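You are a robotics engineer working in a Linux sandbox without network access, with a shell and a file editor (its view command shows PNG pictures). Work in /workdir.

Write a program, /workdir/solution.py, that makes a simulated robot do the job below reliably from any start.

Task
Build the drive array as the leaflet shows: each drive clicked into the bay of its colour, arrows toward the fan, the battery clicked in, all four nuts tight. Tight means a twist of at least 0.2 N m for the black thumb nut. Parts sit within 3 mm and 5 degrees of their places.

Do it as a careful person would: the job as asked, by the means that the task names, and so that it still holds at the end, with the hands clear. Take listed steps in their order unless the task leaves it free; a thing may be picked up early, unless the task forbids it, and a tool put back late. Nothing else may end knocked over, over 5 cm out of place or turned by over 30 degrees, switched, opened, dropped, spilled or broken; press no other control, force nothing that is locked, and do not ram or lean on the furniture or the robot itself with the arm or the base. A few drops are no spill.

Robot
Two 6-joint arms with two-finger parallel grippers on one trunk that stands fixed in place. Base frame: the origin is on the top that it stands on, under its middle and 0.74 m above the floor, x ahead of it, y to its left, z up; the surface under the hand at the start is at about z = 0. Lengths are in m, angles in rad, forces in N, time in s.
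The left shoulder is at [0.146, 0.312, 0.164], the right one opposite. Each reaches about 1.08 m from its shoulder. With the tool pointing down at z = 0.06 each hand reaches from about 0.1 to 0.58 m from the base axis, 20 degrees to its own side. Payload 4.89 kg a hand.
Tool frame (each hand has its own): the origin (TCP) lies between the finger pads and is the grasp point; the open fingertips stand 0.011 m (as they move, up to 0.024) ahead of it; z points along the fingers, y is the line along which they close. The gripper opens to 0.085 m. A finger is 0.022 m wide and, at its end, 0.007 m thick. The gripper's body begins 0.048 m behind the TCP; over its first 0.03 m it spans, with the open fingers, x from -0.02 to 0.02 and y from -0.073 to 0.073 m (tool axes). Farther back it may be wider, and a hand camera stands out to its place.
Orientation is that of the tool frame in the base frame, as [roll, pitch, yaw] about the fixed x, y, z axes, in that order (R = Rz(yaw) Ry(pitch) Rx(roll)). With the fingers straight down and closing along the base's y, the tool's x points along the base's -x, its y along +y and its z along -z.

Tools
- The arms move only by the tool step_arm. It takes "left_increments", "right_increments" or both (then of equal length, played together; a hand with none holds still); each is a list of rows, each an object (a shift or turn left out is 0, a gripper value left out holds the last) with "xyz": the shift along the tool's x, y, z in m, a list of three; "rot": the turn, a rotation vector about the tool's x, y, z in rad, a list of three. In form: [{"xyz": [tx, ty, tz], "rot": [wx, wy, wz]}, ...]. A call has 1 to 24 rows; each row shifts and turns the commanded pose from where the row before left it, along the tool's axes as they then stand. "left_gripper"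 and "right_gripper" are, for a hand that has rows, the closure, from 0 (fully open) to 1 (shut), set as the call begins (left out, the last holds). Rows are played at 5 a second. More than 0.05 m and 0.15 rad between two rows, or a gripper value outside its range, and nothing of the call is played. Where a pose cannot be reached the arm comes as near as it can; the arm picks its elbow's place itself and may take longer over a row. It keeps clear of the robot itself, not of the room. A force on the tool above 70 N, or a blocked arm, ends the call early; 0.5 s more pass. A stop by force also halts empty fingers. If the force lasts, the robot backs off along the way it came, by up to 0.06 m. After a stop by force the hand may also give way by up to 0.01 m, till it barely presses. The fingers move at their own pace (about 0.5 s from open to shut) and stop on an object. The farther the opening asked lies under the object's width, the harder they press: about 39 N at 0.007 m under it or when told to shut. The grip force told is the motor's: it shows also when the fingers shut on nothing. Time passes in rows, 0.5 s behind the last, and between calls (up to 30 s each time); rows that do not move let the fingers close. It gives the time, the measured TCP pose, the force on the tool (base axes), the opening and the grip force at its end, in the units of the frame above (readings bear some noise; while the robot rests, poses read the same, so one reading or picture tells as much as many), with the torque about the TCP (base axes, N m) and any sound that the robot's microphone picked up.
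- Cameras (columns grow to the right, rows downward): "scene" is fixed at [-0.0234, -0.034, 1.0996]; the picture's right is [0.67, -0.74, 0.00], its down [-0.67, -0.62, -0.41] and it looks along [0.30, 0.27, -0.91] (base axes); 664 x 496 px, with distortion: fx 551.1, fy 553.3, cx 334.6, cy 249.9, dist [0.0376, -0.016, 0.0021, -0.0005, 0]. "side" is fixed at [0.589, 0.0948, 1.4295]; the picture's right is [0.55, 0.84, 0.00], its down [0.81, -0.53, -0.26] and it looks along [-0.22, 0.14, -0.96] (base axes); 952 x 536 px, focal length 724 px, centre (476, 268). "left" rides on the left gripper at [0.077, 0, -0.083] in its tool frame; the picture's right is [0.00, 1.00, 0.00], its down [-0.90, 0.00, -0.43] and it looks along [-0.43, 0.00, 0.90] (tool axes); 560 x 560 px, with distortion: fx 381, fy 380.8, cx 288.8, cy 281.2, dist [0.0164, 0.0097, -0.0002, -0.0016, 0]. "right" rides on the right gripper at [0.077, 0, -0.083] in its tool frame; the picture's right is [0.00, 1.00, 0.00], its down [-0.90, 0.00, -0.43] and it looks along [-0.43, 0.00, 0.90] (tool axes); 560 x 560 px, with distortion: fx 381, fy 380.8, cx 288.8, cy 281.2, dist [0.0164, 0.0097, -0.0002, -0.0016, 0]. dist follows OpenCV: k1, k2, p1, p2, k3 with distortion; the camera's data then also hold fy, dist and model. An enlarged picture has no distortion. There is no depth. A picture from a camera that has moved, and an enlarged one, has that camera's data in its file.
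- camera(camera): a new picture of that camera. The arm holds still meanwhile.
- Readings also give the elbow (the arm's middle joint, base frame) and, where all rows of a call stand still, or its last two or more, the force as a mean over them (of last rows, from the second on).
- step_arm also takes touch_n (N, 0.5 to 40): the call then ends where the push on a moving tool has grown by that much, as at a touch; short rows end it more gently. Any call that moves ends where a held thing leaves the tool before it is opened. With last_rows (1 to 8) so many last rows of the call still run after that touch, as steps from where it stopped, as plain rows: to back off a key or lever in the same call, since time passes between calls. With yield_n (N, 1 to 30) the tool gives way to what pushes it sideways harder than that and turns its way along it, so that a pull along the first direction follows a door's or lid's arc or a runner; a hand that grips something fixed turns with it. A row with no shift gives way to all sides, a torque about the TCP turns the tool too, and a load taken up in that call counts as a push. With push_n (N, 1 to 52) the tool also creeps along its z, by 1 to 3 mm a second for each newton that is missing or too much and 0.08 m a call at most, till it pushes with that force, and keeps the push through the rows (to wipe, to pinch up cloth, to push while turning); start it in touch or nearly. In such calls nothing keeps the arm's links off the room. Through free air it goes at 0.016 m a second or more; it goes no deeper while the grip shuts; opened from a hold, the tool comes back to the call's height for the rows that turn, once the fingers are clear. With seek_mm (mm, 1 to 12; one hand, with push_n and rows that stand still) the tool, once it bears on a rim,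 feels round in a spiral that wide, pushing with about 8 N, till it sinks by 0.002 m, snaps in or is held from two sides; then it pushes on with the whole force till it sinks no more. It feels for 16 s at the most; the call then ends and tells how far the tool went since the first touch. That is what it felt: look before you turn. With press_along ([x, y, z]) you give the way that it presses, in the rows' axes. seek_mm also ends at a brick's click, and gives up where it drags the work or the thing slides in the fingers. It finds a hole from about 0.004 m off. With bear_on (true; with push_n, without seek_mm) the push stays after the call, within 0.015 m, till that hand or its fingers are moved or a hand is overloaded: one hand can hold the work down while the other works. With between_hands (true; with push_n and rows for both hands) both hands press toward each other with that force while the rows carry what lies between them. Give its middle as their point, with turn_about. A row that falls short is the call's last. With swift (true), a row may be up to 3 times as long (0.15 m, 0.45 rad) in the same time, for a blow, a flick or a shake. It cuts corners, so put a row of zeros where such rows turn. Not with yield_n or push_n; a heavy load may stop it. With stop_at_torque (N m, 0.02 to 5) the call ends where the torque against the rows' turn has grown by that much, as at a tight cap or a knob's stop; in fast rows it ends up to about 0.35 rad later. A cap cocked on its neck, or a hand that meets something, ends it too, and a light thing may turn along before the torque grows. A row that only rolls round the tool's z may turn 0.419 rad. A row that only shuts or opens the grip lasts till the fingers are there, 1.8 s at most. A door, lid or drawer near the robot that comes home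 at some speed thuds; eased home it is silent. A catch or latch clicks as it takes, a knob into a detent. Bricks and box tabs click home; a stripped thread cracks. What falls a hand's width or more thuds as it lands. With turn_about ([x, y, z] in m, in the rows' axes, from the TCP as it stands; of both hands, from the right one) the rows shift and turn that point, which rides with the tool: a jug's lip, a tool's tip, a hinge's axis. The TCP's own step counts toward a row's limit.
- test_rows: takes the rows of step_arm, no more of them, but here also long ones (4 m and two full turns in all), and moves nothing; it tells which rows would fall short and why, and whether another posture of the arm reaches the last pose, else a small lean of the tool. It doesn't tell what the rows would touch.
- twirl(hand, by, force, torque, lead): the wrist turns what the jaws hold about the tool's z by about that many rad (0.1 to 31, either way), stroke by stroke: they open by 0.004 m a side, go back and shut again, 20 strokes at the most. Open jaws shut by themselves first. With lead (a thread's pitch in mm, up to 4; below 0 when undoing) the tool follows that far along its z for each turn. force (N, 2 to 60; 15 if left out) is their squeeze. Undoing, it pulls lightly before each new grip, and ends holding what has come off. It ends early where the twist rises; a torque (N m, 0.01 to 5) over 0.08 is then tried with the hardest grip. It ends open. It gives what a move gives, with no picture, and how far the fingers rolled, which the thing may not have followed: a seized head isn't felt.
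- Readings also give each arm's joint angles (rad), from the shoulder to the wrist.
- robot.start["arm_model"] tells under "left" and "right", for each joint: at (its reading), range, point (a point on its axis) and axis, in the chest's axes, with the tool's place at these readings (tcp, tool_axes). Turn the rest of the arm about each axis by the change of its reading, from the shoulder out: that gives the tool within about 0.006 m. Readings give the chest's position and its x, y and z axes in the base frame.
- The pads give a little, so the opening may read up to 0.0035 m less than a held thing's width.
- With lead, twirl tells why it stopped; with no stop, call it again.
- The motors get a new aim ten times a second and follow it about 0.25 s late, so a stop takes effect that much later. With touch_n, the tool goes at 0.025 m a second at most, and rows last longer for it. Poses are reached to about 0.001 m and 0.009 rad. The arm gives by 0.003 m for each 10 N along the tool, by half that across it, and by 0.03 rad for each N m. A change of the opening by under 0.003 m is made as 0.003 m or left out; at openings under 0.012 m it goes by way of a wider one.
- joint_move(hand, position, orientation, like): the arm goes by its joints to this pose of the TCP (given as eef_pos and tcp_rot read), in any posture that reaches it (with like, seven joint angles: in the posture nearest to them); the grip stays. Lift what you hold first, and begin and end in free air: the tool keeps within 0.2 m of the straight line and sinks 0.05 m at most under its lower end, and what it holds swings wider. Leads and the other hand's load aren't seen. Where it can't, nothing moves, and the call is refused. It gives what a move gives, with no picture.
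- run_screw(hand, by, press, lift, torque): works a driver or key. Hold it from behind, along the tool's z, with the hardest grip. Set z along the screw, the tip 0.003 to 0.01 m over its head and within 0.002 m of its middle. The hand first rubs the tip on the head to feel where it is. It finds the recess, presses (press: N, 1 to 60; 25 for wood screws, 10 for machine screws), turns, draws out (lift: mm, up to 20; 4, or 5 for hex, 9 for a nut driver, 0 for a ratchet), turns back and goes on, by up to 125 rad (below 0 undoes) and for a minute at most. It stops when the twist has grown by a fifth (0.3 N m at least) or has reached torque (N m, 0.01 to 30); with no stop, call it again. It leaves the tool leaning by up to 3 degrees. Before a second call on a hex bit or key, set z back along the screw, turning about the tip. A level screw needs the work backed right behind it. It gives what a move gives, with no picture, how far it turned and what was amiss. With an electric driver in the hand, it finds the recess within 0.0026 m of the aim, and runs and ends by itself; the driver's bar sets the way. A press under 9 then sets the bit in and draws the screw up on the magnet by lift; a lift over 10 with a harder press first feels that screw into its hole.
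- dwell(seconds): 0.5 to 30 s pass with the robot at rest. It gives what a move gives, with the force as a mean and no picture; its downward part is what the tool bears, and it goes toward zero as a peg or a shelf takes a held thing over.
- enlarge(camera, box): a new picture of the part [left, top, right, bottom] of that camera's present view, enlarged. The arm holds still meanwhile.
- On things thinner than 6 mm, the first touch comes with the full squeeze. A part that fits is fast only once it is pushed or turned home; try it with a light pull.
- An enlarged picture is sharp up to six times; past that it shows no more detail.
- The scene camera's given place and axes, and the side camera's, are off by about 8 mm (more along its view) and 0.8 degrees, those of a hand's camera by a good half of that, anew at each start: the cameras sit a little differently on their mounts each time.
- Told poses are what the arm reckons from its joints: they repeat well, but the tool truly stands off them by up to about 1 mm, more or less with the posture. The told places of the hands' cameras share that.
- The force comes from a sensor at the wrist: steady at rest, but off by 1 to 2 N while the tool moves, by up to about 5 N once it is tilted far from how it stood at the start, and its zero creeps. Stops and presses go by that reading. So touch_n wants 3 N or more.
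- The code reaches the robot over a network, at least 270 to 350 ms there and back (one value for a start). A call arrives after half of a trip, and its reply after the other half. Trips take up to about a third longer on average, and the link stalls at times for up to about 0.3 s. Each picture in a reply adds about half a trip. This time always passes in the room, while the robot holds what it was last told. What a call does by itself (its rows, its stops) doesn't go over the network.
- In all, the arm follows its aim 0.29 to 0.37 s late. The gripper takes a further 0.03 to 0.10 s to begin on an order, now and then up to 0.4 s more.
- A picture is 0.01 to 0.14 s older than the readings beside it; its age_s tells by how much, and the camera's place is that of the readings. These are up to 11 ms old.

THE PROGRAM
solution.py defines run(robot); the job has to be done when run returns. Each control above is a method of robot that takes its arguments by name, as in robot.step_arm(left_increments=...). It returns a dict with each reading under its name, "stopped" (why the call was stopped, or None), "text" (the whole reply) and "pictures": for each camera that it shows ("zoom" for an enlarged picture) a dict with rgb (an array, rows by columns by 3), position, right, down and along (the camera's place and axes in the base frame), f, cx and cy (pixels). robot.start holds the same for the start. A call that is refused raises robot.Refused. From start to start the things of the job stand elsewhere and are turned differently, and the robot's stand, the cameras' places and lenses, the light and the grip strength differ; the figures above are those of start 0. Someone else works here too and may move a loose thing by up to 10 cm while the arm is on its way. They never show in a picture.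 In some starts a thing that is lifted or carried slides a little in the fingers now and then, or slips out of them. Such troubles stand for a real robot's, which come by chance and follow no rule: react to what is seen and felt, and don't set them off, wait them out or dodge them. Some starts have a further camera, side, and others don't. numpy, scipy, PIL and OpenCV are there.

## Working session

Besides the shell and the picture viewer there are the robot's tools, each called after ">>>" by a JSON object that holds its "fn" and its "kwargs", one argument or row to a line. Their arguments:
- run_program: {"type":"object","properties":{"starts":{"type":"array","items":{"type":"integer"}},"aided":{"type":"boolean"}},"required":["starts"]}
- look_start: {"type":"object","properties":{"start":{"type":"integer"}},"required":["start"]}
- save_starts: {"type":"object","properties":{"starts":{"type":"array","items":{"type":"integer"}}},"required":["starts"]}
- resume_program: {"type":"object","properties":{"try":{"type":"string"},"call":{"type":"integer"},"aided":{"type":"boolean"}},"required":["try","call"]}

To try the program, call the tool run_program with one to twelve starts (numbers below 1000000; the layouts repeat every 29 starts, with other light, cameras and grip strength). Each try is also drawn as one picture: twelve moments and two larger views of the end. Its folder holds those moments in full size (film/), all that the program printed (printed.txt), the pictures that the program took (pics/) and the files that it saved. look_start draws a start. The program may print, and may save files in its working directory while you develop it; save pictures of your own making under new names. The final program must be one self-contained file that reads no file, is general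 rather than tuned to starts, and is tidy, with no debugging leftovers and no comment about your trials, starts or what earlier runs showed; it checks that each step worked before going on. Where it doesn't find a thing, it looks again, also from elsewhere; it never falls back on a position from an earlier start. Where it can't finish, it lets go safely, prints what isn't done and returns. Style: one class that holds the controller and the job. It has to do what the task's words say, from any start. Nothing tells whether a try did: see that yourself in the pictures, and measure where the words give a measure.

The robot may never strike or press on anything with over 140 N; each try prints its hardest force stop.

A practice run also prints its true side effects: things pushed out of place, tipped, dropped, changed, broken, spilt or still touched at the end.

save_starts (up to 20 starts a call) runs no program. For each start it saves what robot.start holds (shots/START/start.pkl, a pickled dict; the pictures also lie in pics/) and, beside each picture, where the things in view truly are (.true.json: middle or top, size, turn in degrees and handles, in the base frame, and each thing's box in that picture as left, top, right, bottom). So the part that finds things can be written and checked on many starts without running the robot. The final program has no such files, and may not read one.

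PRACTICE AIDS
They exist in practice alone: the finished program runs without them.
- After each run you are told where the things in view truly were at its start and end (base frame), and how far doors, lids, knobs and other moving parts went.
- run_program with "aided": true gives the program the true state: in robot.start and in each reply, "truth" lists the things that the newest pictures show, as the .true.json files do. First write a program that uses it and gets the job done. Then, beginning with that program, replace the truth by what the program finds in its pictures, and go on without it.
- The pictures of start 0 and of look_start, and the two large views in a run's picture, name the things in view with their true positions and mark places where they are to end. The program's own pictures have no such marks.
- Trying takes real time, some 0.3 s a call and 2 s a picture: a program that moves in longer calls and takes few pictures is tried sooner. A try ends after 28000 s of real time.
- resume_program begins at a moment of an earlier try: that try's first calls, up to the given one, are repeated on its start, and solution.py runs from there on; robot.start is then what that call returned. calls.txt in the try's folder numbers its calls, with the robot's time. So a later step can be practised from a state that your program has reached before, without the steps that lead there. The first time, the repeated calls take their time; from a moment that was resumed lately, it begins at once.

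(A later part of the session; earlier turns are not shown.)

```bash
cd /workdir; grep -h "fit offset plate\|OFFSET" runs/024_start150/log.txt | tail -30 | cut -c1-150; n=$(grep -n "===== install plate" runs/024_start150/log.txt | head -1 | cut -d: -f1); sed -n "$n,$((n+62))p" runs/024_start150/log.txt | cut -c1-180; grep CAL runs/024_start150/log.txt
```

```text
  fit offset plate plate 0.69 [279.9 237.9 132.6] y-0.1 t0.6 from first start [0.5 -0.7 0.1]
OFFSET [0.5 -0.7 0.1] y-0.1 t0.6
  fit offset plate plate 0.70 [280.0 238.2 132.6] y-0.1 t0.6 from first start [0.6 -0.4 0.1]
OFFSET [0.6 -0.4 0.1] y-0.0 t0.6
  fit offset plate plate 0.71 [280.3 238.0 132.5] y-0.0 t0.7 from first start [0.8 -0.6 0.0]
OFFSET [0.8 -0.6 0.0] y0.0 t0.7
  fit offset plate plate 0.70 [280.1 238.1 132.7] y0.0 t0.7 from first start [0.7 -0.6 0.2]
OFFSET [0.7 -0.6 0.2] y0.1 t0.7
  fit offset plate plate 0.71 [279.7 238.2 132.9] y0.1 t0.6 from first start [0.3 -0.4 0.4]
OFFSET [0.3 -0.4 0.4] y0.1 t0.6
  fit offset plate plate 0.67 [280.2 238.2 132.7] y-0.1 t0.6 from first start [0.8 -0.4 0.2]
OFFSET [0.8 -0.4 0.2] y-0.0 t0.6
  fit offset plate plate 0.70 [280.4 238.2 132.8] y-0.1 t0.6 from first start [1.0 -0.4 0.3]
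OFFSET [1.0 -0.4 0.3] y-0.0 t0.6
  fit offset plate plate 0.71 [279.9 238.1 132.7] y-0.1 t0.7 from first start [0.5 -0.5 0.2]
OFFSET [0.5 -0.5 0.2] y-0.1 t0.7
  fit offset plate plate 0.71 [279.9 238.6 132.5] y-0.4 t0.6 from first start [0.5 -0.0 0.0]
OFFSET [0.5 -0.0 0.0] y-0.3 t0.6
  fit offset plate plate 0.71 [279.8 238.1 132.8] y0.0 t0.6 from first start [0.4 -0.5 0.3]
OFFSET [0.4 -0.5 0.3] y0.1 t0.6
  fit offset plate plate 0.70 [279.1 238.4 132.5] y-0.0 t0.7 from first start [-0.4 -0.2 -0.0]
OFFSET [-0.4 -0.2 -0.0] y-0.0 t0.7
  fit offset plate plate 0.68 [279.3 238.1 132.6] y-0.1 t0.7 from first start [-0.1 -0.6 0.1]
OFFSET [-0.1 -0.6 0.1] y-0.1 t0.7
  fit offset plate plate 0.70 [279.5 238.0 132.6] y-0.1 t0.8 from first start [0.1 -0.6 0.1]
OFFSET [0.1 -0.6 0.1] y-0.0 t0.8
  fit offset plate plate 0.70 [280.2 238.4 132.5] y-0.1 t0.6 from first start [0.7 -0.2 0.0]
OFFSET [0.7 -0.2 0.0] y-0.1 t0.6
  fit offset plate plate 0.71 [279.7 238.3 132.7] y0.0 t0.6 from first start [0.3 -0.3 0.2]
OFFSET [0.3 -0.3 0.2] y0.1 t0.6
===== install plate [427.4 239.0 14.2] y-0.1 t0.2
WAY left cost 0.09 gap 28 grip [0.0 0.0 42.9] y-90.0 t0.0 take [427.3 239.1 57.1] y-90.1 t0.2 put [279.2 239.5 175.4] y-90.4 t0.0
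383 step L 716s [271.7 291.4 281.0] [-1.1 -2.7 -177.9] F [0.9 0.6 1.0] g85.3 c=0.0 
384 step L 720s [280.4 238.4 323.9] [0.3 -0.2 89.4] F [0.2 0.0 -0.1] g85.3 c=0.0 
385 pic  [100, 0, 482, 381]
  fit track_chassis chassis 0.80 [279.4 238.6 45.4] y-0.0 t0.4 from first start [0.2 -0.9 0.4]
387 step L 724s [428.2 238.8 245.2] [0.4 -0.2 89.9] F [1.0 -0.1 0.2] g28.4 c=0.67 
388 pic take plate [114, 0, 472, 357]
  fit take plate plate 0.81 [429.3 239.0 11.5] y0.0 t0.5 from first start [1.9 -0.0 -2.7]
389 step L 727s [427.5 238.7 89.0] [-1.0 -0.2 89.9] F [1.6 -0.6 0.7] g28.4  
390 step L 729s [428.5 239.8 89.0] [-0.8 0.9 89.9] F [0.5 0.1 -0.2] g28.4  
391 step L 730s [428.3 239.2 88.9] [-0.9 -0.2 89.8] F [0.3 0.0 -0.0] g28.4  
392 step L 733s [428.0 238.8 54.0] [-0.9 -0.2 89.8] F [0.9 0.5 1.1] g28.4 touch_n=5 
393 step L 735s [427.8 238.9 54.3] [-0.6 -0.2 90.0] F [1.1 0.8 1.3] g15.8 c=1.0 
394 step L 738s [427.6 239.2 89.2] [-0.7 -0.2 89.9] F [-0.1 0.6 -3.7] g15.8 touch_n=15 
396 step L 742s [278.9 238.7 208.4] [0.1 -0.2 90.0] F [-0.0 0.0 -4.1] g15.8  
397 pic enter plate/measure [0, 0, 560, 560]
  fit measure plate 0.77 [278.4 238.5 165.7] y0.1 t0.2 from first start [-1.8 0.2 -2.7]
INHAND [0.1 -1.8 43.0] y89.9 t179.8 moved [0.1 -1.8 0.1]
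GOAL [279.4 238.6 132.5] y-0.0 t0.0
398 step L 744s [280.5 239.1 196.9] [-0.1 0.3 90.0] F [0.3 0.2 -3.8] g15.8  
399 step L 746s [282.3 237.2 196.7] [0.2 -0.1 90.0] F [0.3 0.4 -3.8] g15.8  
400 step L 747s [280.5 238.6 196.7] [0.2 -0.1 90.0] F [0.5 0.0 -3.6] g15.8  
401 step L 749s [280.2 238.5 190.9] [0.2 -0.1 90.0] F [-0.2 0.5 -2.2] g15.8 touch_n=4 stopped in row 5 (left hand): TOUCH
402 step L 750s [280.8 239.0 203.0] [0.2 -0.2 90.0] F [0.8 0.0 -4.7] g15.8  
403 step L 752s [281.3 238.1 210.4] [0.2 -0.1 90.0] F [-0.2 -0.1 -3.5] g15.8  
404 pic enter plate/measure [0, 0, 560, 560]
  fit measure plate 0.77 [280.7 239.5 167.9] y0.1 t0.5 from first start [0.0 1.5 -2.2]
INHAND [1.6 -1.8 42.7] y89.9 t179.5 moved [1.6 -1.8 -0.2]
GOAL [279.4 238.6 132.5] y-0.0 t0.0
405 step L 754s [280.8 236.7 196.0] [-0.3 -0.3 89.5] F [0.8 -0.0 -3.9] g15.8  
406 step L 756s [281.3 236.6 191.2] [-0.3 -0.2 89.5] F [1.0 -0.1 -3.5] g15.8 touch_n=4 stopped in row 6 (left hand): TOUCH
407 step L 760s [280.8 237.0 185.6] [-0.7 -1.8 88.9] F [-0.0 -0.3 2.8] g15.8 push_n=9 seek_mm=3 the left tool went since the first touch: [-0.0006, 0.0005, -0.0055] | stopped in ro
408 step L 761s [280.8 236.9 185.6] [-0.6 -1.8 88.9] F [0.1 0.6 -0.1] g15.8 touch_n=12 stopped in row 3 (left hand): TOUCH
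409 step L 766s [281.1 236.0 183.9] [0.0 -3.1 89.2] F [-1.5 0.2 4.2] g15.8 push_n=9 seek_mm=3 the left tool went since the first touch: [0.0001, -0.001, -0.0019] | stopped in row 3
410 step L 768s [281.1 236.0 183.9] [0.0 -3.1 89.2] F [0.5 -0.9 -1.9] g15.8 touch_n=12 stopped in row 3 (left hand): TOUCH
411 step L 773s [279.3 237.9 176.1] [-0.1 0.0 89.9] F [-1.2 1.2 3.2] g15.8 push_n=9 seek_mm=3 the left tool went since the first touch: [-0.0016, 0.002, -0.0076] | stopped in row 3
412 step L 775s [279.4 237.8 176.0] [-0.1 0.0 89.9] F [-1.0 -0.1 5.0] g15.8 touch_n=12 
413 step L 780s [279.4 237.9 176.1] [-0.1 0.0 90.0] F [0.3 0.3 2.2] g15.8 push_n=5 
414 step L 785s [279.4 237.8 176.1] [-0.1 0.0 89.8] F [-0.6 0.0 0.1] g15.8 push_n=5 
415 step L 786s [279.4 237.8 176.0] [-0.1 0.0 89.8] F [-0.1 -0.4 -0.5] g15.8  
416 step L 789s [279.3 237.9 176.0] [-0.1 0.0 89.8] F [0.1 -0.4 -0.5] g23.0 c=0.73 
417 step L 790s [278.8 238.1 234.6] [-0.1 0.0 89.8] F [-0.1 0.2 -0.2] g23.0  
419 step L 794s [300.0 262.8 363.5] [-0.2 3.1 48.6] F [-0.1 -0.0 0.5] g85.0 c=0.0 
420 pic push_home plate/offset plate [78, 0, 462, 384]
422 step L 799s [254.5 262.1 363.0] [0.1 3.0 140.5] F [0.8 0.3 0.5] g85.0 c=0.0 
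423 pic push_home plate/offset plate [97, 0, 499, 402]
425 step L 804s [255.8 214.9 363.0] [0.0 3.1 -128.1] F [0.7 0.1 -0.0] g85.0 c=0.0 
426 pic push_home plate/offset plate [75, 0, 459, 383]
  fit offset plate plate 0.69 [279.9 237.9 132.6] y-0.1 t0.6 from first start [0.5 -0.7 0.1]
OFFSET [0.5 -0.7 0.1] y-0.1 t0.6
PRINT plate: it does not sit in its place
===== recover plate [279.9 237.9 132.6] y-0.1 t0.6
427 step L 806s [255.5 215.1 403.5] [-0.0 3.1 -128.2] F [0.1 0.2 0.4] g85.0  
===== inspect plate [279.9 237.9 132.6] y-0.1 t0.6
429 step L 809s [264.3 221.0 334.5] [-0.0 3.1 -128.2] F [1.1 0.3 0.3] g85.0 c=0.0 
430 pic inspect plate [38, 0, 481, 443]
432 step L 814s [264.2 252.3 335.1] [0.1 2.9 140.5] F [0.4 -0.2 0.1] g85.0 c=0.0 
433 pic inspect plate [68, 0, 538, 470]
435 step L 819s [295.8 253.0 335.0] [0.0 2.9 48.6] F [-0.5 -0.0 0.1] g85.0 c=0.0 
436 pic inspect plate [40, 0, 491, 450]
INSPECT True [279.7 238.1 132.8] y-0.1 t0.6
===== install plate [279.7 238.1 132.8] y-0.1 t0.6
CAL [1.9 -2.9 2.4 -5.7 0.8 8.9] [277.9 239.2 45.0] y-0.0 t0.0
CAL [-0.9 -0.5 -3.6 -0.7 3.5 -2.1] [279.0 238.4 45.0] y-0.0 t0.0
```

```bash
cd /workdir; for r in runs/024_* runs/022_* runs/015_*; do echo -n "${r#runs/} "; grep -A1 "fit offset plate" $r/log.txt | grep OFFSET | head -3 | tr '\n' ' ' | sed 's/OFFSET//g'; echo; done
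```

```text
024_start145  [-0.6 0.5 -0.5] y0.0 t0.3 
024_start146  [-0.2 0.4 0.9] y-0.2 t0.3 
024_start147  [1.1 0.5 0.8] y0.0 t0.2 
024_start148  [-0.0 0.2 0.1] y-0.1 t0.2 
024_start149  [0.4 -0.2 0.3] y-0.0 t0.2 
024_start150  [0.5 -0.7 0.1] y-0.1 t0.6  [0.6 -0.4 0.1] y-0.0 t0.6  [0.8 -0.6 0.0] y0.0 t0.7 
024_start151  [0.2 0.2 0.5] y-0.1 t0.2 
024_start153  [-0.2 0.8 1.0] y-0.2 t0.1 
024_start160  [1.1 -0.1 0.3] y-0.0 t0.2 
024_start169  [-0.1 0.8 0.9] y-0.3 t0.2 
024_start171  [-0.3 0.3 0.5] y-0.1 t0.2 
024_start172  [-0.1 0.4 0.8] y-0.3 t0.0 
022_start110  [-0.1 0.4 0.7] y-0.3 t0.1 
022_start112  [-0.6 -0.3 -0.4] y0.1 t0.3 
022_start113  [0.7 0.0 0.1] y0.0 t0.5 
022_start114  [-0.3 -0.1 0.7] y-0.1 t0.1 
022_start115  [-0.9 -0.4 -0.0] y-0.0 t0.1 
022_start117  [-0.3 0.1 0.6] y0.1 t0.2 
022_start121 
022_start124  [-0.3 0.7 0.6] y-0.0 t0.1 
022_start125  [-0.9 0.2 0.9] y-0.0 t0.2 
022_start139  [-0.3 0.7 0.1] y-0.3 t0.1 
022_start140  [0.1 0.6 1.1] y0.1 t0.2 
022_start142  [0.7 0.6 0.8] y0.2 t0.1 
015_start65  [0.7 0.6 1.0] y-0.0 t0.2 
015_start66  [0.6 0.2 0.5] y-0.2 t0.1 
015_start68 
015_start69  [-0.4 0.4 0.3] y0.0 t0.1 
015_start70  [-0.3 -0.1 0.2] y-0.3 t0.2 
015_start72  [-0.7 -0.0 -0.2] y0.0 t0.2 
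015_start74  [-0.2 0.1 0.3] y-0.1 t0.2 
015_start75  [-0.6 -0.6 -0.8] y-0.0 t0.4 
015_start76  [0.0 0.1 -0.5] y0.2 t0.4 
015_start77  [0.3 -0.3 0.2] y-0.0 t0.1 
015_start79  [1.0 0.4 -0.1] y0.0 t0.3 
015_start81  [-0.6 0.3 -0.0] y-0.0 t0.1 
```

```bash
cd /workdir; ls; wc -l src/*.py
```

```text
__pycache__
ba.npy
ba.py
ba2.py
build.sh
cam0.py
ds.py
dv.py
e1.py
e2.py
e3.py
e4.py
e5.py
e6.py
e7.py
e8.py
ed.py
fake.py
fk.sh
lg.sh
lib0.py
m1.py
mkres.py
ms.py
pics
ps.py
runs
sh2.py
sheet.py
shots
show_truth.py
solution.py
src
st.py
start0
t1.py
t10.py
t11.py
t12.py
t13.py
t14.py
t15.py
t16.py
t17.py
t18.py
t19.py
t2.py
t20.py
t21.py
t22.py
t23.py
t24.py
t25.py
t26.py
t27.py
t28.py
t29.py
t3.py
t30.py
t31.py
t32.py
t33.py
t34.py
t35.py
t36.py
t37.py
t38.py
t39.py
t4.py
t40.py
t41.py
t42.py
t43.py
t5.py
t6.py
t7.py
t8.py
t9.py
tmp
tr.py
v
   359 src/a_head.py
   170 src/b2_shapes.py
   262 src/b3_search.py
   107 src/b_vision.py
   290 src/c_motion.py
   204 src/d_look.py
    95 src/dev_aided.py
    35 src/dev_drop.py
     1 src/dev_dropA.py
     1 src/dev_dropB.py
    81 src/dev_log.py
    12 src/dev_resume.py
   314 src/e_job.py
     4 src/f_run.py
  1935 total
```

```bash
cd /workdir; cat src/a_head.py
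```

```text
"""Builds the drive array: battery and drives, fan and filter, sleeves, top plate, thumb nuts."""
import contextlib
import itertools
from types import SimpleNamespace as Record

import cv2
import numpy as np
from scipy import ndimage
from scipy.optimize import least_squares
from scipy.spatial import KDTree
from scipy.spatial.transform import Rotation

HANDS = ('right', 'left')
UP = np.array([0.0, 0.0, 1.0])
OPEN = 0.085
LIFT = 0.035  # clears rack, holder and pegs

# The kit, in metres. The chassis frame lies in the middle of its top, with y toward the battery bay.
BOARD_TOP, DECK, BAY_DEPTH, POST_TOP = 0.009, 0.045, 0.026, 0.101
CHASSIS = (0.125, 0.270, 0.036)
POSTS = [(x, y) for y in (0.122, -0.122) for x in (-0.05, 0.05)]
BAYS = {'battery': 0.110, 'red': 0.074, 'yellow': 0.041, 'green': 0.008, 'blue': -0.025,
        'fan': -0.064, 'filter': -0.099}
DRIVES = ('red', 'yellow', 'green', 'blue')
LABEL, LABEL_X = (0.0153, 0.0223), 0.0515
SIZES = {'battery': (0.050, 0.020, 0.072), 'fan': (0.080, 0.025, 0.098), 'filter': (0.080, 0.012, 0.106),
         'sleeve': (0.016, 0.016, 0.086), 'nut': (0.027, 0.027, 0.016), 'plate': (0.125, 0.270, 0.003),
         **{colour: (0.076, 0.013, 0.104) for colour in DRIVES}}
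ROUND, CLICKING = ('sleeve', 'nut'), ('battery', *DRIVES)
HANDLE, HANDLE_TOP = (0.016, 0.108, 0.009), 0.040
# The leaflet's order. The red drive would bar the fingers' way to the battery bay, so it waits for the battery.
STEPS = (('battery', 'yellow', 'blue', 'green'), ('red',), ('fan', 'filter'), ('sleeve',) * 4, ('plate',), ('nut',) * 4)
NUT_TORQUE, PITCH_MM = 0.3, 1.0
# Hue and its spread in degrees, and the least saturation.
HUES = {'red': (0, 12, 0.45), 'yellow': (52, 10, 0.5), 'green': (128, 28, 0.35), 'blue': (226, 20, 0.35), 'battery': (25, 7, 0.68)}
FAINT = 0.012  # the contrast per pixel of an edge that is barely seen
CELL = 0.0015  # the grain of maps of the table


# ---------------------------------------------------------------- poses

def pose(position=(0, 0, 0), rotvec=(0, 0, 0)):
    T = np.eye(4)
    T[:3, :3] = Rotation.from_rotvec(rotvec).as_matrix()
    T[:3, 3] = position
    return T


def spin(angle):
    return pose(rotvec=(0, 0, angle))


def lean(angle):
    return pose(rotvec=(0, angle, 0))


def shifted(T, shift):
    return pose(shift) @ T


def raised(T, height):
    return shifted(T, UP * height)


def inverse(T):
    return np.linalg.inv(T)


def apply(T, points):
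    return np.asarray(points, float) @ np.swapaxes(T[..., :3, :3], -1, -2) + (T[:3, 3] if T.ndim == 2 else T[:, None, :3, 3])


def step_between(A, B):
    """Shift and rotation vector that take pose A to pose B, in A's axes."""
    D = inverse(A) @ B
    return D[..., :3, 3], Rotation.from_matrix(D[..., :3, :3]).as_rotvec()


def unit(v):
    return v / np.maximum(np.linalg.norm(v, axis=-1, keepdims=True), 1e-12)


def dot(a, b):
    return np.einsum('...i,...i->...', a, b)


def heading(T):
    return np.arctan2(T[1, 0], T[0, 0])


def slant(T):
    """Angle between a pose's z axis and the vertical, whichever way up."""
    return np.arccos(min(1.0, abs(T[2, 2])))


def levelled(T, height):
    return pose((*T[:2, 3], height)) @ spin(heading(T))


DOWN = lean(np.pi)
QUARTER_TURNS = np.pi / 2 * np.array([(0, 1, 0), (1, 0, 0), (0, -1, 0), (-1, 0, 0)])


# ---------------------------------------------------------------- the arms' geometry

def read_arm(model, chest):
    """Link lengths and limits of one arm, from the model that the robot tells."""
    point, axis, limit = (np.array(model[key]) for key in ('point', 'axis', 'range'))
    wrist = abs((point[6] - point[5]) @ axis[5])
    return Record(base=point[0] + chest, offset=(point[5] - point[0]) @ axis[1],
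                  upper=np.linalg.norm(np.cross(point[3] - point[1], axis[1])),
                  fore=np.linalg.norm(point[4] - point[3]), wrist=wrist,
                  tool=np.sqrt(np.sum((model['tcp'] - point[5]) ** 2) - wrist ** 2),
                  low=np.array([-2.0, limit[1, 0], 0.25, -1.3, 0.5, limit[6, 0]]) + 0.05,
                  high=np.array([2.0, limit[1, 1], limit[3, 1], 1.3, np.pi - 0.5, limit[6, 1]]) - 0.05)


def arm_plane(angle):
    zero = np.zeros_like(angle)
    return np.stack([np.cos(angle), np.sin(angle), zero], -1), np.stack([-np.sin(angle), np.cos(angle), zero], -1)


def posture_for(arm, T):
    """Elbow-up angles (heading, shoulder, elbow, wrist pitch, wrist side, roll) for tool poses; NaN out of reach."""
    x, z = T[..., :3, 0], T[..., :3, 2]
    w = T[..., :3, 3] - arm.tool * z - arm.base
    with np.errstate(invalid='ignore'):
        turn = np.arctan2(w[..., 1], w[..., 0]) - np.arcsin(arm.offset / np.hypot(w[..., 0], w[..., 1]))
        out, across = arm_plane(turn)
        link = unit(np.cross(z, across))
        pitch = np.arctan2(-link[..., 2], dot(link, out))
        a, b = dot(w, out) - arm.wrist * np.cos(pitch), w[..., 2] + arm.wrist * np.sin(pitch)
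        elbow = np.arccos((a * a + b * b - arm.upper ** 2 - arm.fore ** 2) / (2 * arm.upper * arm.fore))
        shoulder = np.arctan2(a, b) - np.arctan2(arm.fore * np.sin(elbow), arm.upper + arm.fore * np.cos(elbow))
        roll = np.arctan2(-dot(x, np.cross(z, link)), -dot(x, link))
        return np.stack([turn, shoulder, elbow, pitch, np.arccos(dot(z, across)), roll], -1)


def skeleton(arm, q):
    """Tool poses and link capsules (end, end, radius) for rows of postures."""
    turn, shoulder, elbow, pitch, side, roll = np.atleast_2d(q).T[..., None]
    out, across = arm_plane(turn[:, 0])
    inward = np.sign(arm.offset) * across
    base = arm.base + 0 * out
    bend = base + arm.upper * (np.sin(shoulder) * out + np.cos(shoulder) * UP)
    end = bend + arm.fore * (np.sin(shoulder + elbow) * out + np.cos(shoulder + elbow) * UP)
    link = np.cos(pitch) * out - np.sin(pitch) * UP
    z = np.cos(side) * across - np.sin(side) * (np.sin(pitch) * out + np.cos(pitch) * UP)
    x = -np.cos(roll) * link - np.sin(roll) * np.cross(z, link)
    first = end + arm.offset * across
    second = first + arm.wrist * link
    T = np.tile(np.eye(4), (len(out), 1, 1))
    T[:, :3] = np.stack([x, np.cross(z, x), z, second + arm.tool * z], -1)
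    capsules = [(base - 0.1 * UP, base + 0.02 * UP, 0.075), (base + 0.125 * inward, bend + 0.125 * inward, 0.088),
                (bend, end, 0.058), (end - 0.013 * inward, first, 0.05), (first, second, 0.05), (second - 0.01 * z, second + 0.1 * z, 0.048)]
    return T, capsules


def finger_lead(gap):
    """How far the fingertips stand ahead of the TCP at this opening."""
    return np.sqrt(0.0575 ** 2 - (gap / 2 - 0.0056) ** 2) - 0.033


def hand_balls(gap):
    """Balls (x, y, z, radius) in the tool frame that cover the fingers, the gripper's body and the camera."""
    tip, half = finger_lead(gap), gap / 2
    balls = [(0.082, 0, -0.097, 0.032), (0.05, 0, -0.11, 0.025), (0, 0, -0.12, 0.042), (0, 0, -0.085, 0.04)]
    for s in (-1, 1):
        balls += [(x, s * (half + 0.0037), tip - h, 0.0038) for x in (-0.0075, 0, 0.0075) for h in (0.0035, 0.0105)]
        balls += [(x, s * (half + y), tip - 0.0005, 0.0005) for x in (-0.0105, 0.0105) for y in (0.0005, 0.0065)]
        balls += [(x, s * (half + 0.0065), tip - h, 0.0068) for x in (-0.0055, 0.0055) for h in (0.022, 0.032)]
        balls += [(x, s * (half + 0.016), tip - 0.05, 0.012) for x in (-0.008, 0.008)]
        balls += [(0, s * (0.036 + half * 0.4), -0.058, 0.022), (0, s * 0.015, -0.068, 0.022)]
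    return np.array(balls)


def box_gaps(points, boxes):
    """Signed distance from each point to the nearest of the boxes (pose, size)."""
    frames = inverse(np.array([T for T, _ in boxes]))
    local = points @ frames[:, :3, :3].reshape(-1, 3).T
    d = np.abs(local.reshape(*points.shape[:-1], -1, 3) + frames[:, :3, 3]) - np.array([size for _, size in boxes]) / 2
    return (np.linalg.norm(np.maximum(d, 0), axis=-1) + np.minimum(d.max(-1), 0)).min(-1)


def capsule_gaps(points, capsules):
    """Distance from each point (rows, n, 3) to the nearest of the capsules."""
    gaps = []
    for a, b, radius in capsules:
        a, span = a[:, None], (b - a)[:, None]
        along = np.clip(dot(points - a, span) / dot(span, span), 0, 1)
        gaps.append(np.linalg.norm(points - a - along[..., None] * span, axis=-1) - radius)
    return np.min(gaps, 0)


def capsule_balls(capsules):
    """Centres (rows, n, 3) and radii of balls strung along capsules."""
    centres, radii = [], []
    for a, b, radius in capsules:
        count = int(np.nanmax(np.linalg.norm(b - a, axis=-1), initial=0) / 0.04) + 2
        centres += [a + (b - a) * t for t in np.linspace(0, 1, count)]
        radii += [radius] * count
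    return np.stack(centres, 1), np.array(radii)


def snapped(T):
    """The nearest pose that the arm can be aimed at: whole millimetres and half degrees."""
    angles = np.round(Rotation.from_matrix(T[:3, :3]).as_euler('xyz', degrees=True) * 2) / 2
    return pose(np.round(T[:3, 3], 3), Rotation.from_euler('xyz', angles, degrees=True).as_rotvec())


def line(A, B, stride=0.045, turn=0.135):
    """Poses in equal steps from A to B, A left out."""
    shift, rotvec = step_between(A, B)
    count = int(max(np.linalg.norm(shift) / stride, np.linalg.norm(rotvec) / turn) - 1e-6) + 1
    return [A @ pose(shift * k / count, rotvec * k / count) for k in range(1, count + 1)]


def through(poses):
    return [T for A, B in zip(poses, poses[1:]) for T in line(A, B)]


def column_over(arm, T):
    """T and poses ever higher over it, drawn in toward the shoulder where the arm is nearly stretched."""
    poses, inward = [T], unit((arm.base - T[:3, 3]) * (1, 1, 0))
    for step in (0.02, 0.02, 0.03, 0.03, 0.03, 0.03, 0.04, 0.045, 0.045):
        higher = raised(poses[-1], step)
        poses.append(higher if posture_for(arm, higher)[2] > arm.low[2] + 0.1 else shifted(higher, step * inward))
    return poses


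def sweep(arm, start, end):
    """Tool poses, each a row apart, as the joints turn evenly from one posture to another."""
    share = np.linspace(0, 1, 61)
    T = skeleton(arm, start + share[:, None] * (end - start))[0]
    shift, rotvec = step_between(T[:-1], T[1:])
    rows = np.r_[0, np.cumsum(np.maximum(np.linalg.norm(shift, axis=1) / 0.045, np.linalg.norm(rotvec, axis=1) / 0.135))]
    share = np.interp(np.linspace(0, rows[-1], int(rows[-1]) + 2)[1:], rows, share)
    return list(skeleton(arm, start + share[:, None] * (end - start))[0])


def rows_along(start, poses):
    shifts, turns = step_between(np.array([start, *poses[:-1]]), np.array(poses))
    return [{'xyz': shift.round(7).tolist(), 'rot': turn.round(7).tolist()} for shift, turn in zip(shifts, turns)]


def part_boxes(kind, T):
    """The boxes (pose, size) that a part fills."""
    if kind != 'plate':
        return [(T, SIZES[kind])]
    return [(T, SIZES[kind]), (T @ pose((0, 0, HANDLE_TOP / 2 - 0.0015)), (*HANDLE[:2], HANDLE_TOP))]


def boxes_of(parts):
    return [box for part in parts for box in part_boxes(part.kind, part.pose)]


def box_points(T, size):
    """Points over a box, no more than 2 cm apart."""
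    spans = [np.linspace(-s / 2, s / 2, int(s / 0.02) + 2) for s in size]
    return apply(T, list(itertools.product(*spans)))


def slab(x, y, top):
    """A box that stands on the table and spans these ranges."""
    return pose((np.mean(x), np.mean(y), 0)), (np.ptp(x), np.ptp(y), 2 * top)


def square(centre, half):
    return np.array([centre[:2] - half, centre[:2] + half])


def apart(A, B):
    """Distance and angle between two poses."""
    return [np.linalg.norm(step) for step in step_between(A, B)]


def backed(T, distance):
    """Tool poses drawn back as nearly upward as they can go without the fingers shifting along their closing line."""
    moved, closing = np.array(T), T[..., :3, 1]
    moved[..., :3, 3] += distance * unit(UP - closing * closing[..., 2:])
    return moved


def box_grips(frame, size, tilts, depths):
    """Ways to hold a box across the y axis of a frame in its middle.
    A tilt is the fingers' angle to the frame's z axis; a depth is how far their tips pass a point 12 mm inside the box."""
    size = np.abs(size @ frame[:3, :3])
    width, grips = size[1], []
    for yaw, tilt, (rank, depth), spare in itertools.product((0, np.pi), np.radians(tilts), enumerate(depths), (0.012, 0.007)):
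        turn = spin(yaw) @ lean(np.pi + tilt)
        anchor = -np.sign(turn[:3, 2]) * (np.abs(turn[:3, 2]) > 0.64) * np.maximum(size / 2 - 0.012, 0)
        grips.append(Record(pose=frame @ pose(anchor) @ turn @ pose((0, 0, depth - finger_lead(width))), width=width,
                            gap=min(width + spare, OPEN), cost=0.25 * rank + 0.15 * (spare < 0.01)))
    return grips


def nut_grips(tilts, asides, depths):
    """Ways to hold a nut by its rim: the fingers' angle to its axis, and how far their tips stand aside of its middle and pass it."""
    width, rim, grips = 0.026, np.linspace(-0.004, 0.008, 13)[:, None] * UP, []
    for yaw, tilt, aside, depth, spare in itertools.product((0, np.pi), np.radians(tilts), asides, depths, (0.012, 0.007)):
        T = pose(rim.mean(0)) @ spin(yaw) @ lean(np.pi + tilt) @ pose((aside, 0, depth - finger_lead(width)))
        across, _, along = apply(inverse(T), rim).T
        hold = np.mean((np.abs(across) < 0.009) & (along < finger_lead(width) - 0.002))
        if hold > 0.25:
            grips.append(Record(pose=T, width=width, gap=width + spare, cost=1.3 - hold - 50 * depth + 20 * abs(aside) + 0.15 * (spare < 0.01)))
    return grips


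def seating_grips(kind):
    """The grips in which a part can be put into its place."""
    if kind == 'nut':
        return nut_grips([0], [0], (0.007, 0.0045, 0.002, 0))
    if kind == 'plate':
        return box_grips(pose((0, 0, HANDLE_TOP - 0.0135)) @ spin(np.pi / 2), (*HANDLE[:2], 0.024), [0], [0.008])
    return box_grips(np.eye(4), SIZES[kind], (0, -8, 8, -15, 15, -22, 22, -30, 30, -38, 38), (0.011, 0.005))


def turning_grips(kind, tilts=range(-165, 180, 15)):
    """The grips in which a part can be lifted to be set down another way up."""
    if kind == 'plate':
        return seating_grips(kind)
    if kind == 'nut':
        return nut_grips(tilts, (0, -0.003, 0.003, -0.006, 0.006), (0.007, 0.005, 0.0035, 0.002, 0.0005))
    edgewise = box_grips(spin(np.pi / 2), SIZES[kind], tilts, (0.006, 0, -0.004, -0.007)) if kind in BAYS else []
    return box_grips(np.eye(4), SIZES[kind], tilts, (0.005, 0.001, -0.003)) + edgewise


def lying(kind):
    """The turns that lay a part on one of its sides, or so nearly that it settles there."""
    if kind in BAYS:
        return [pose(rotvec=turn) for turn in QUARTER_TURNS]
    return [lean(angle) for angle in np.radians({'plate': (), 'sleeve': (90,), 'nut': (90, 105)}[kind])]


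def alike(kind, T):
    """Poses that a part's symmetry makes the same as T, as far as they offer other grips."""
    if kind not in ROUND:
        return [T]
    level = T @ spin(np.arctan2(T[2, 1], T[2, 0]))
    if kind == 'nut':
        return [(T if slant(T) < 0.1 else level) @ spin(k * np.pi / 6) for k in range(6)]
    return [T @ spin(k * np.pi / 8) for k in range(8)] if slant(T) < 0.3 else [level, level @ lean(np.pi)]


def is_entered(kind, offset, depth):
    """Whether a part that stands off its place by this offset has gone into its bay or onto its posts."""
    return (np.hypot(*offset[:2, 3]) < 0.004 and -0.004 < offset[2, 3] < depth - 0.002 and offset[2, 2] > 0.99 and
            (kind in ROUND or offset[0, 0] > 0.99))


def is_home(kind, offset):
    """Whether a part that stands off its place by this offset sits there. A sleeve's height shows only roughly from above."""
    corners = apply(offset, [(*post, 0) for post in POSTS])[:, 2]
    return (np.hypot(*offset[:2, 3]) < 0.0028 and offset[2, 3] < (0.009 if kind == 'sleeve' else 0.0028) and slant(offset) < 0.07 and
            (kind != 'plate' or np.ptp(corners) < 0.0022))


def load_points(kind, in_hand):
    return np.concatenate([box_points(*box) for box in part_boxes(kind, in_hand)])
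```

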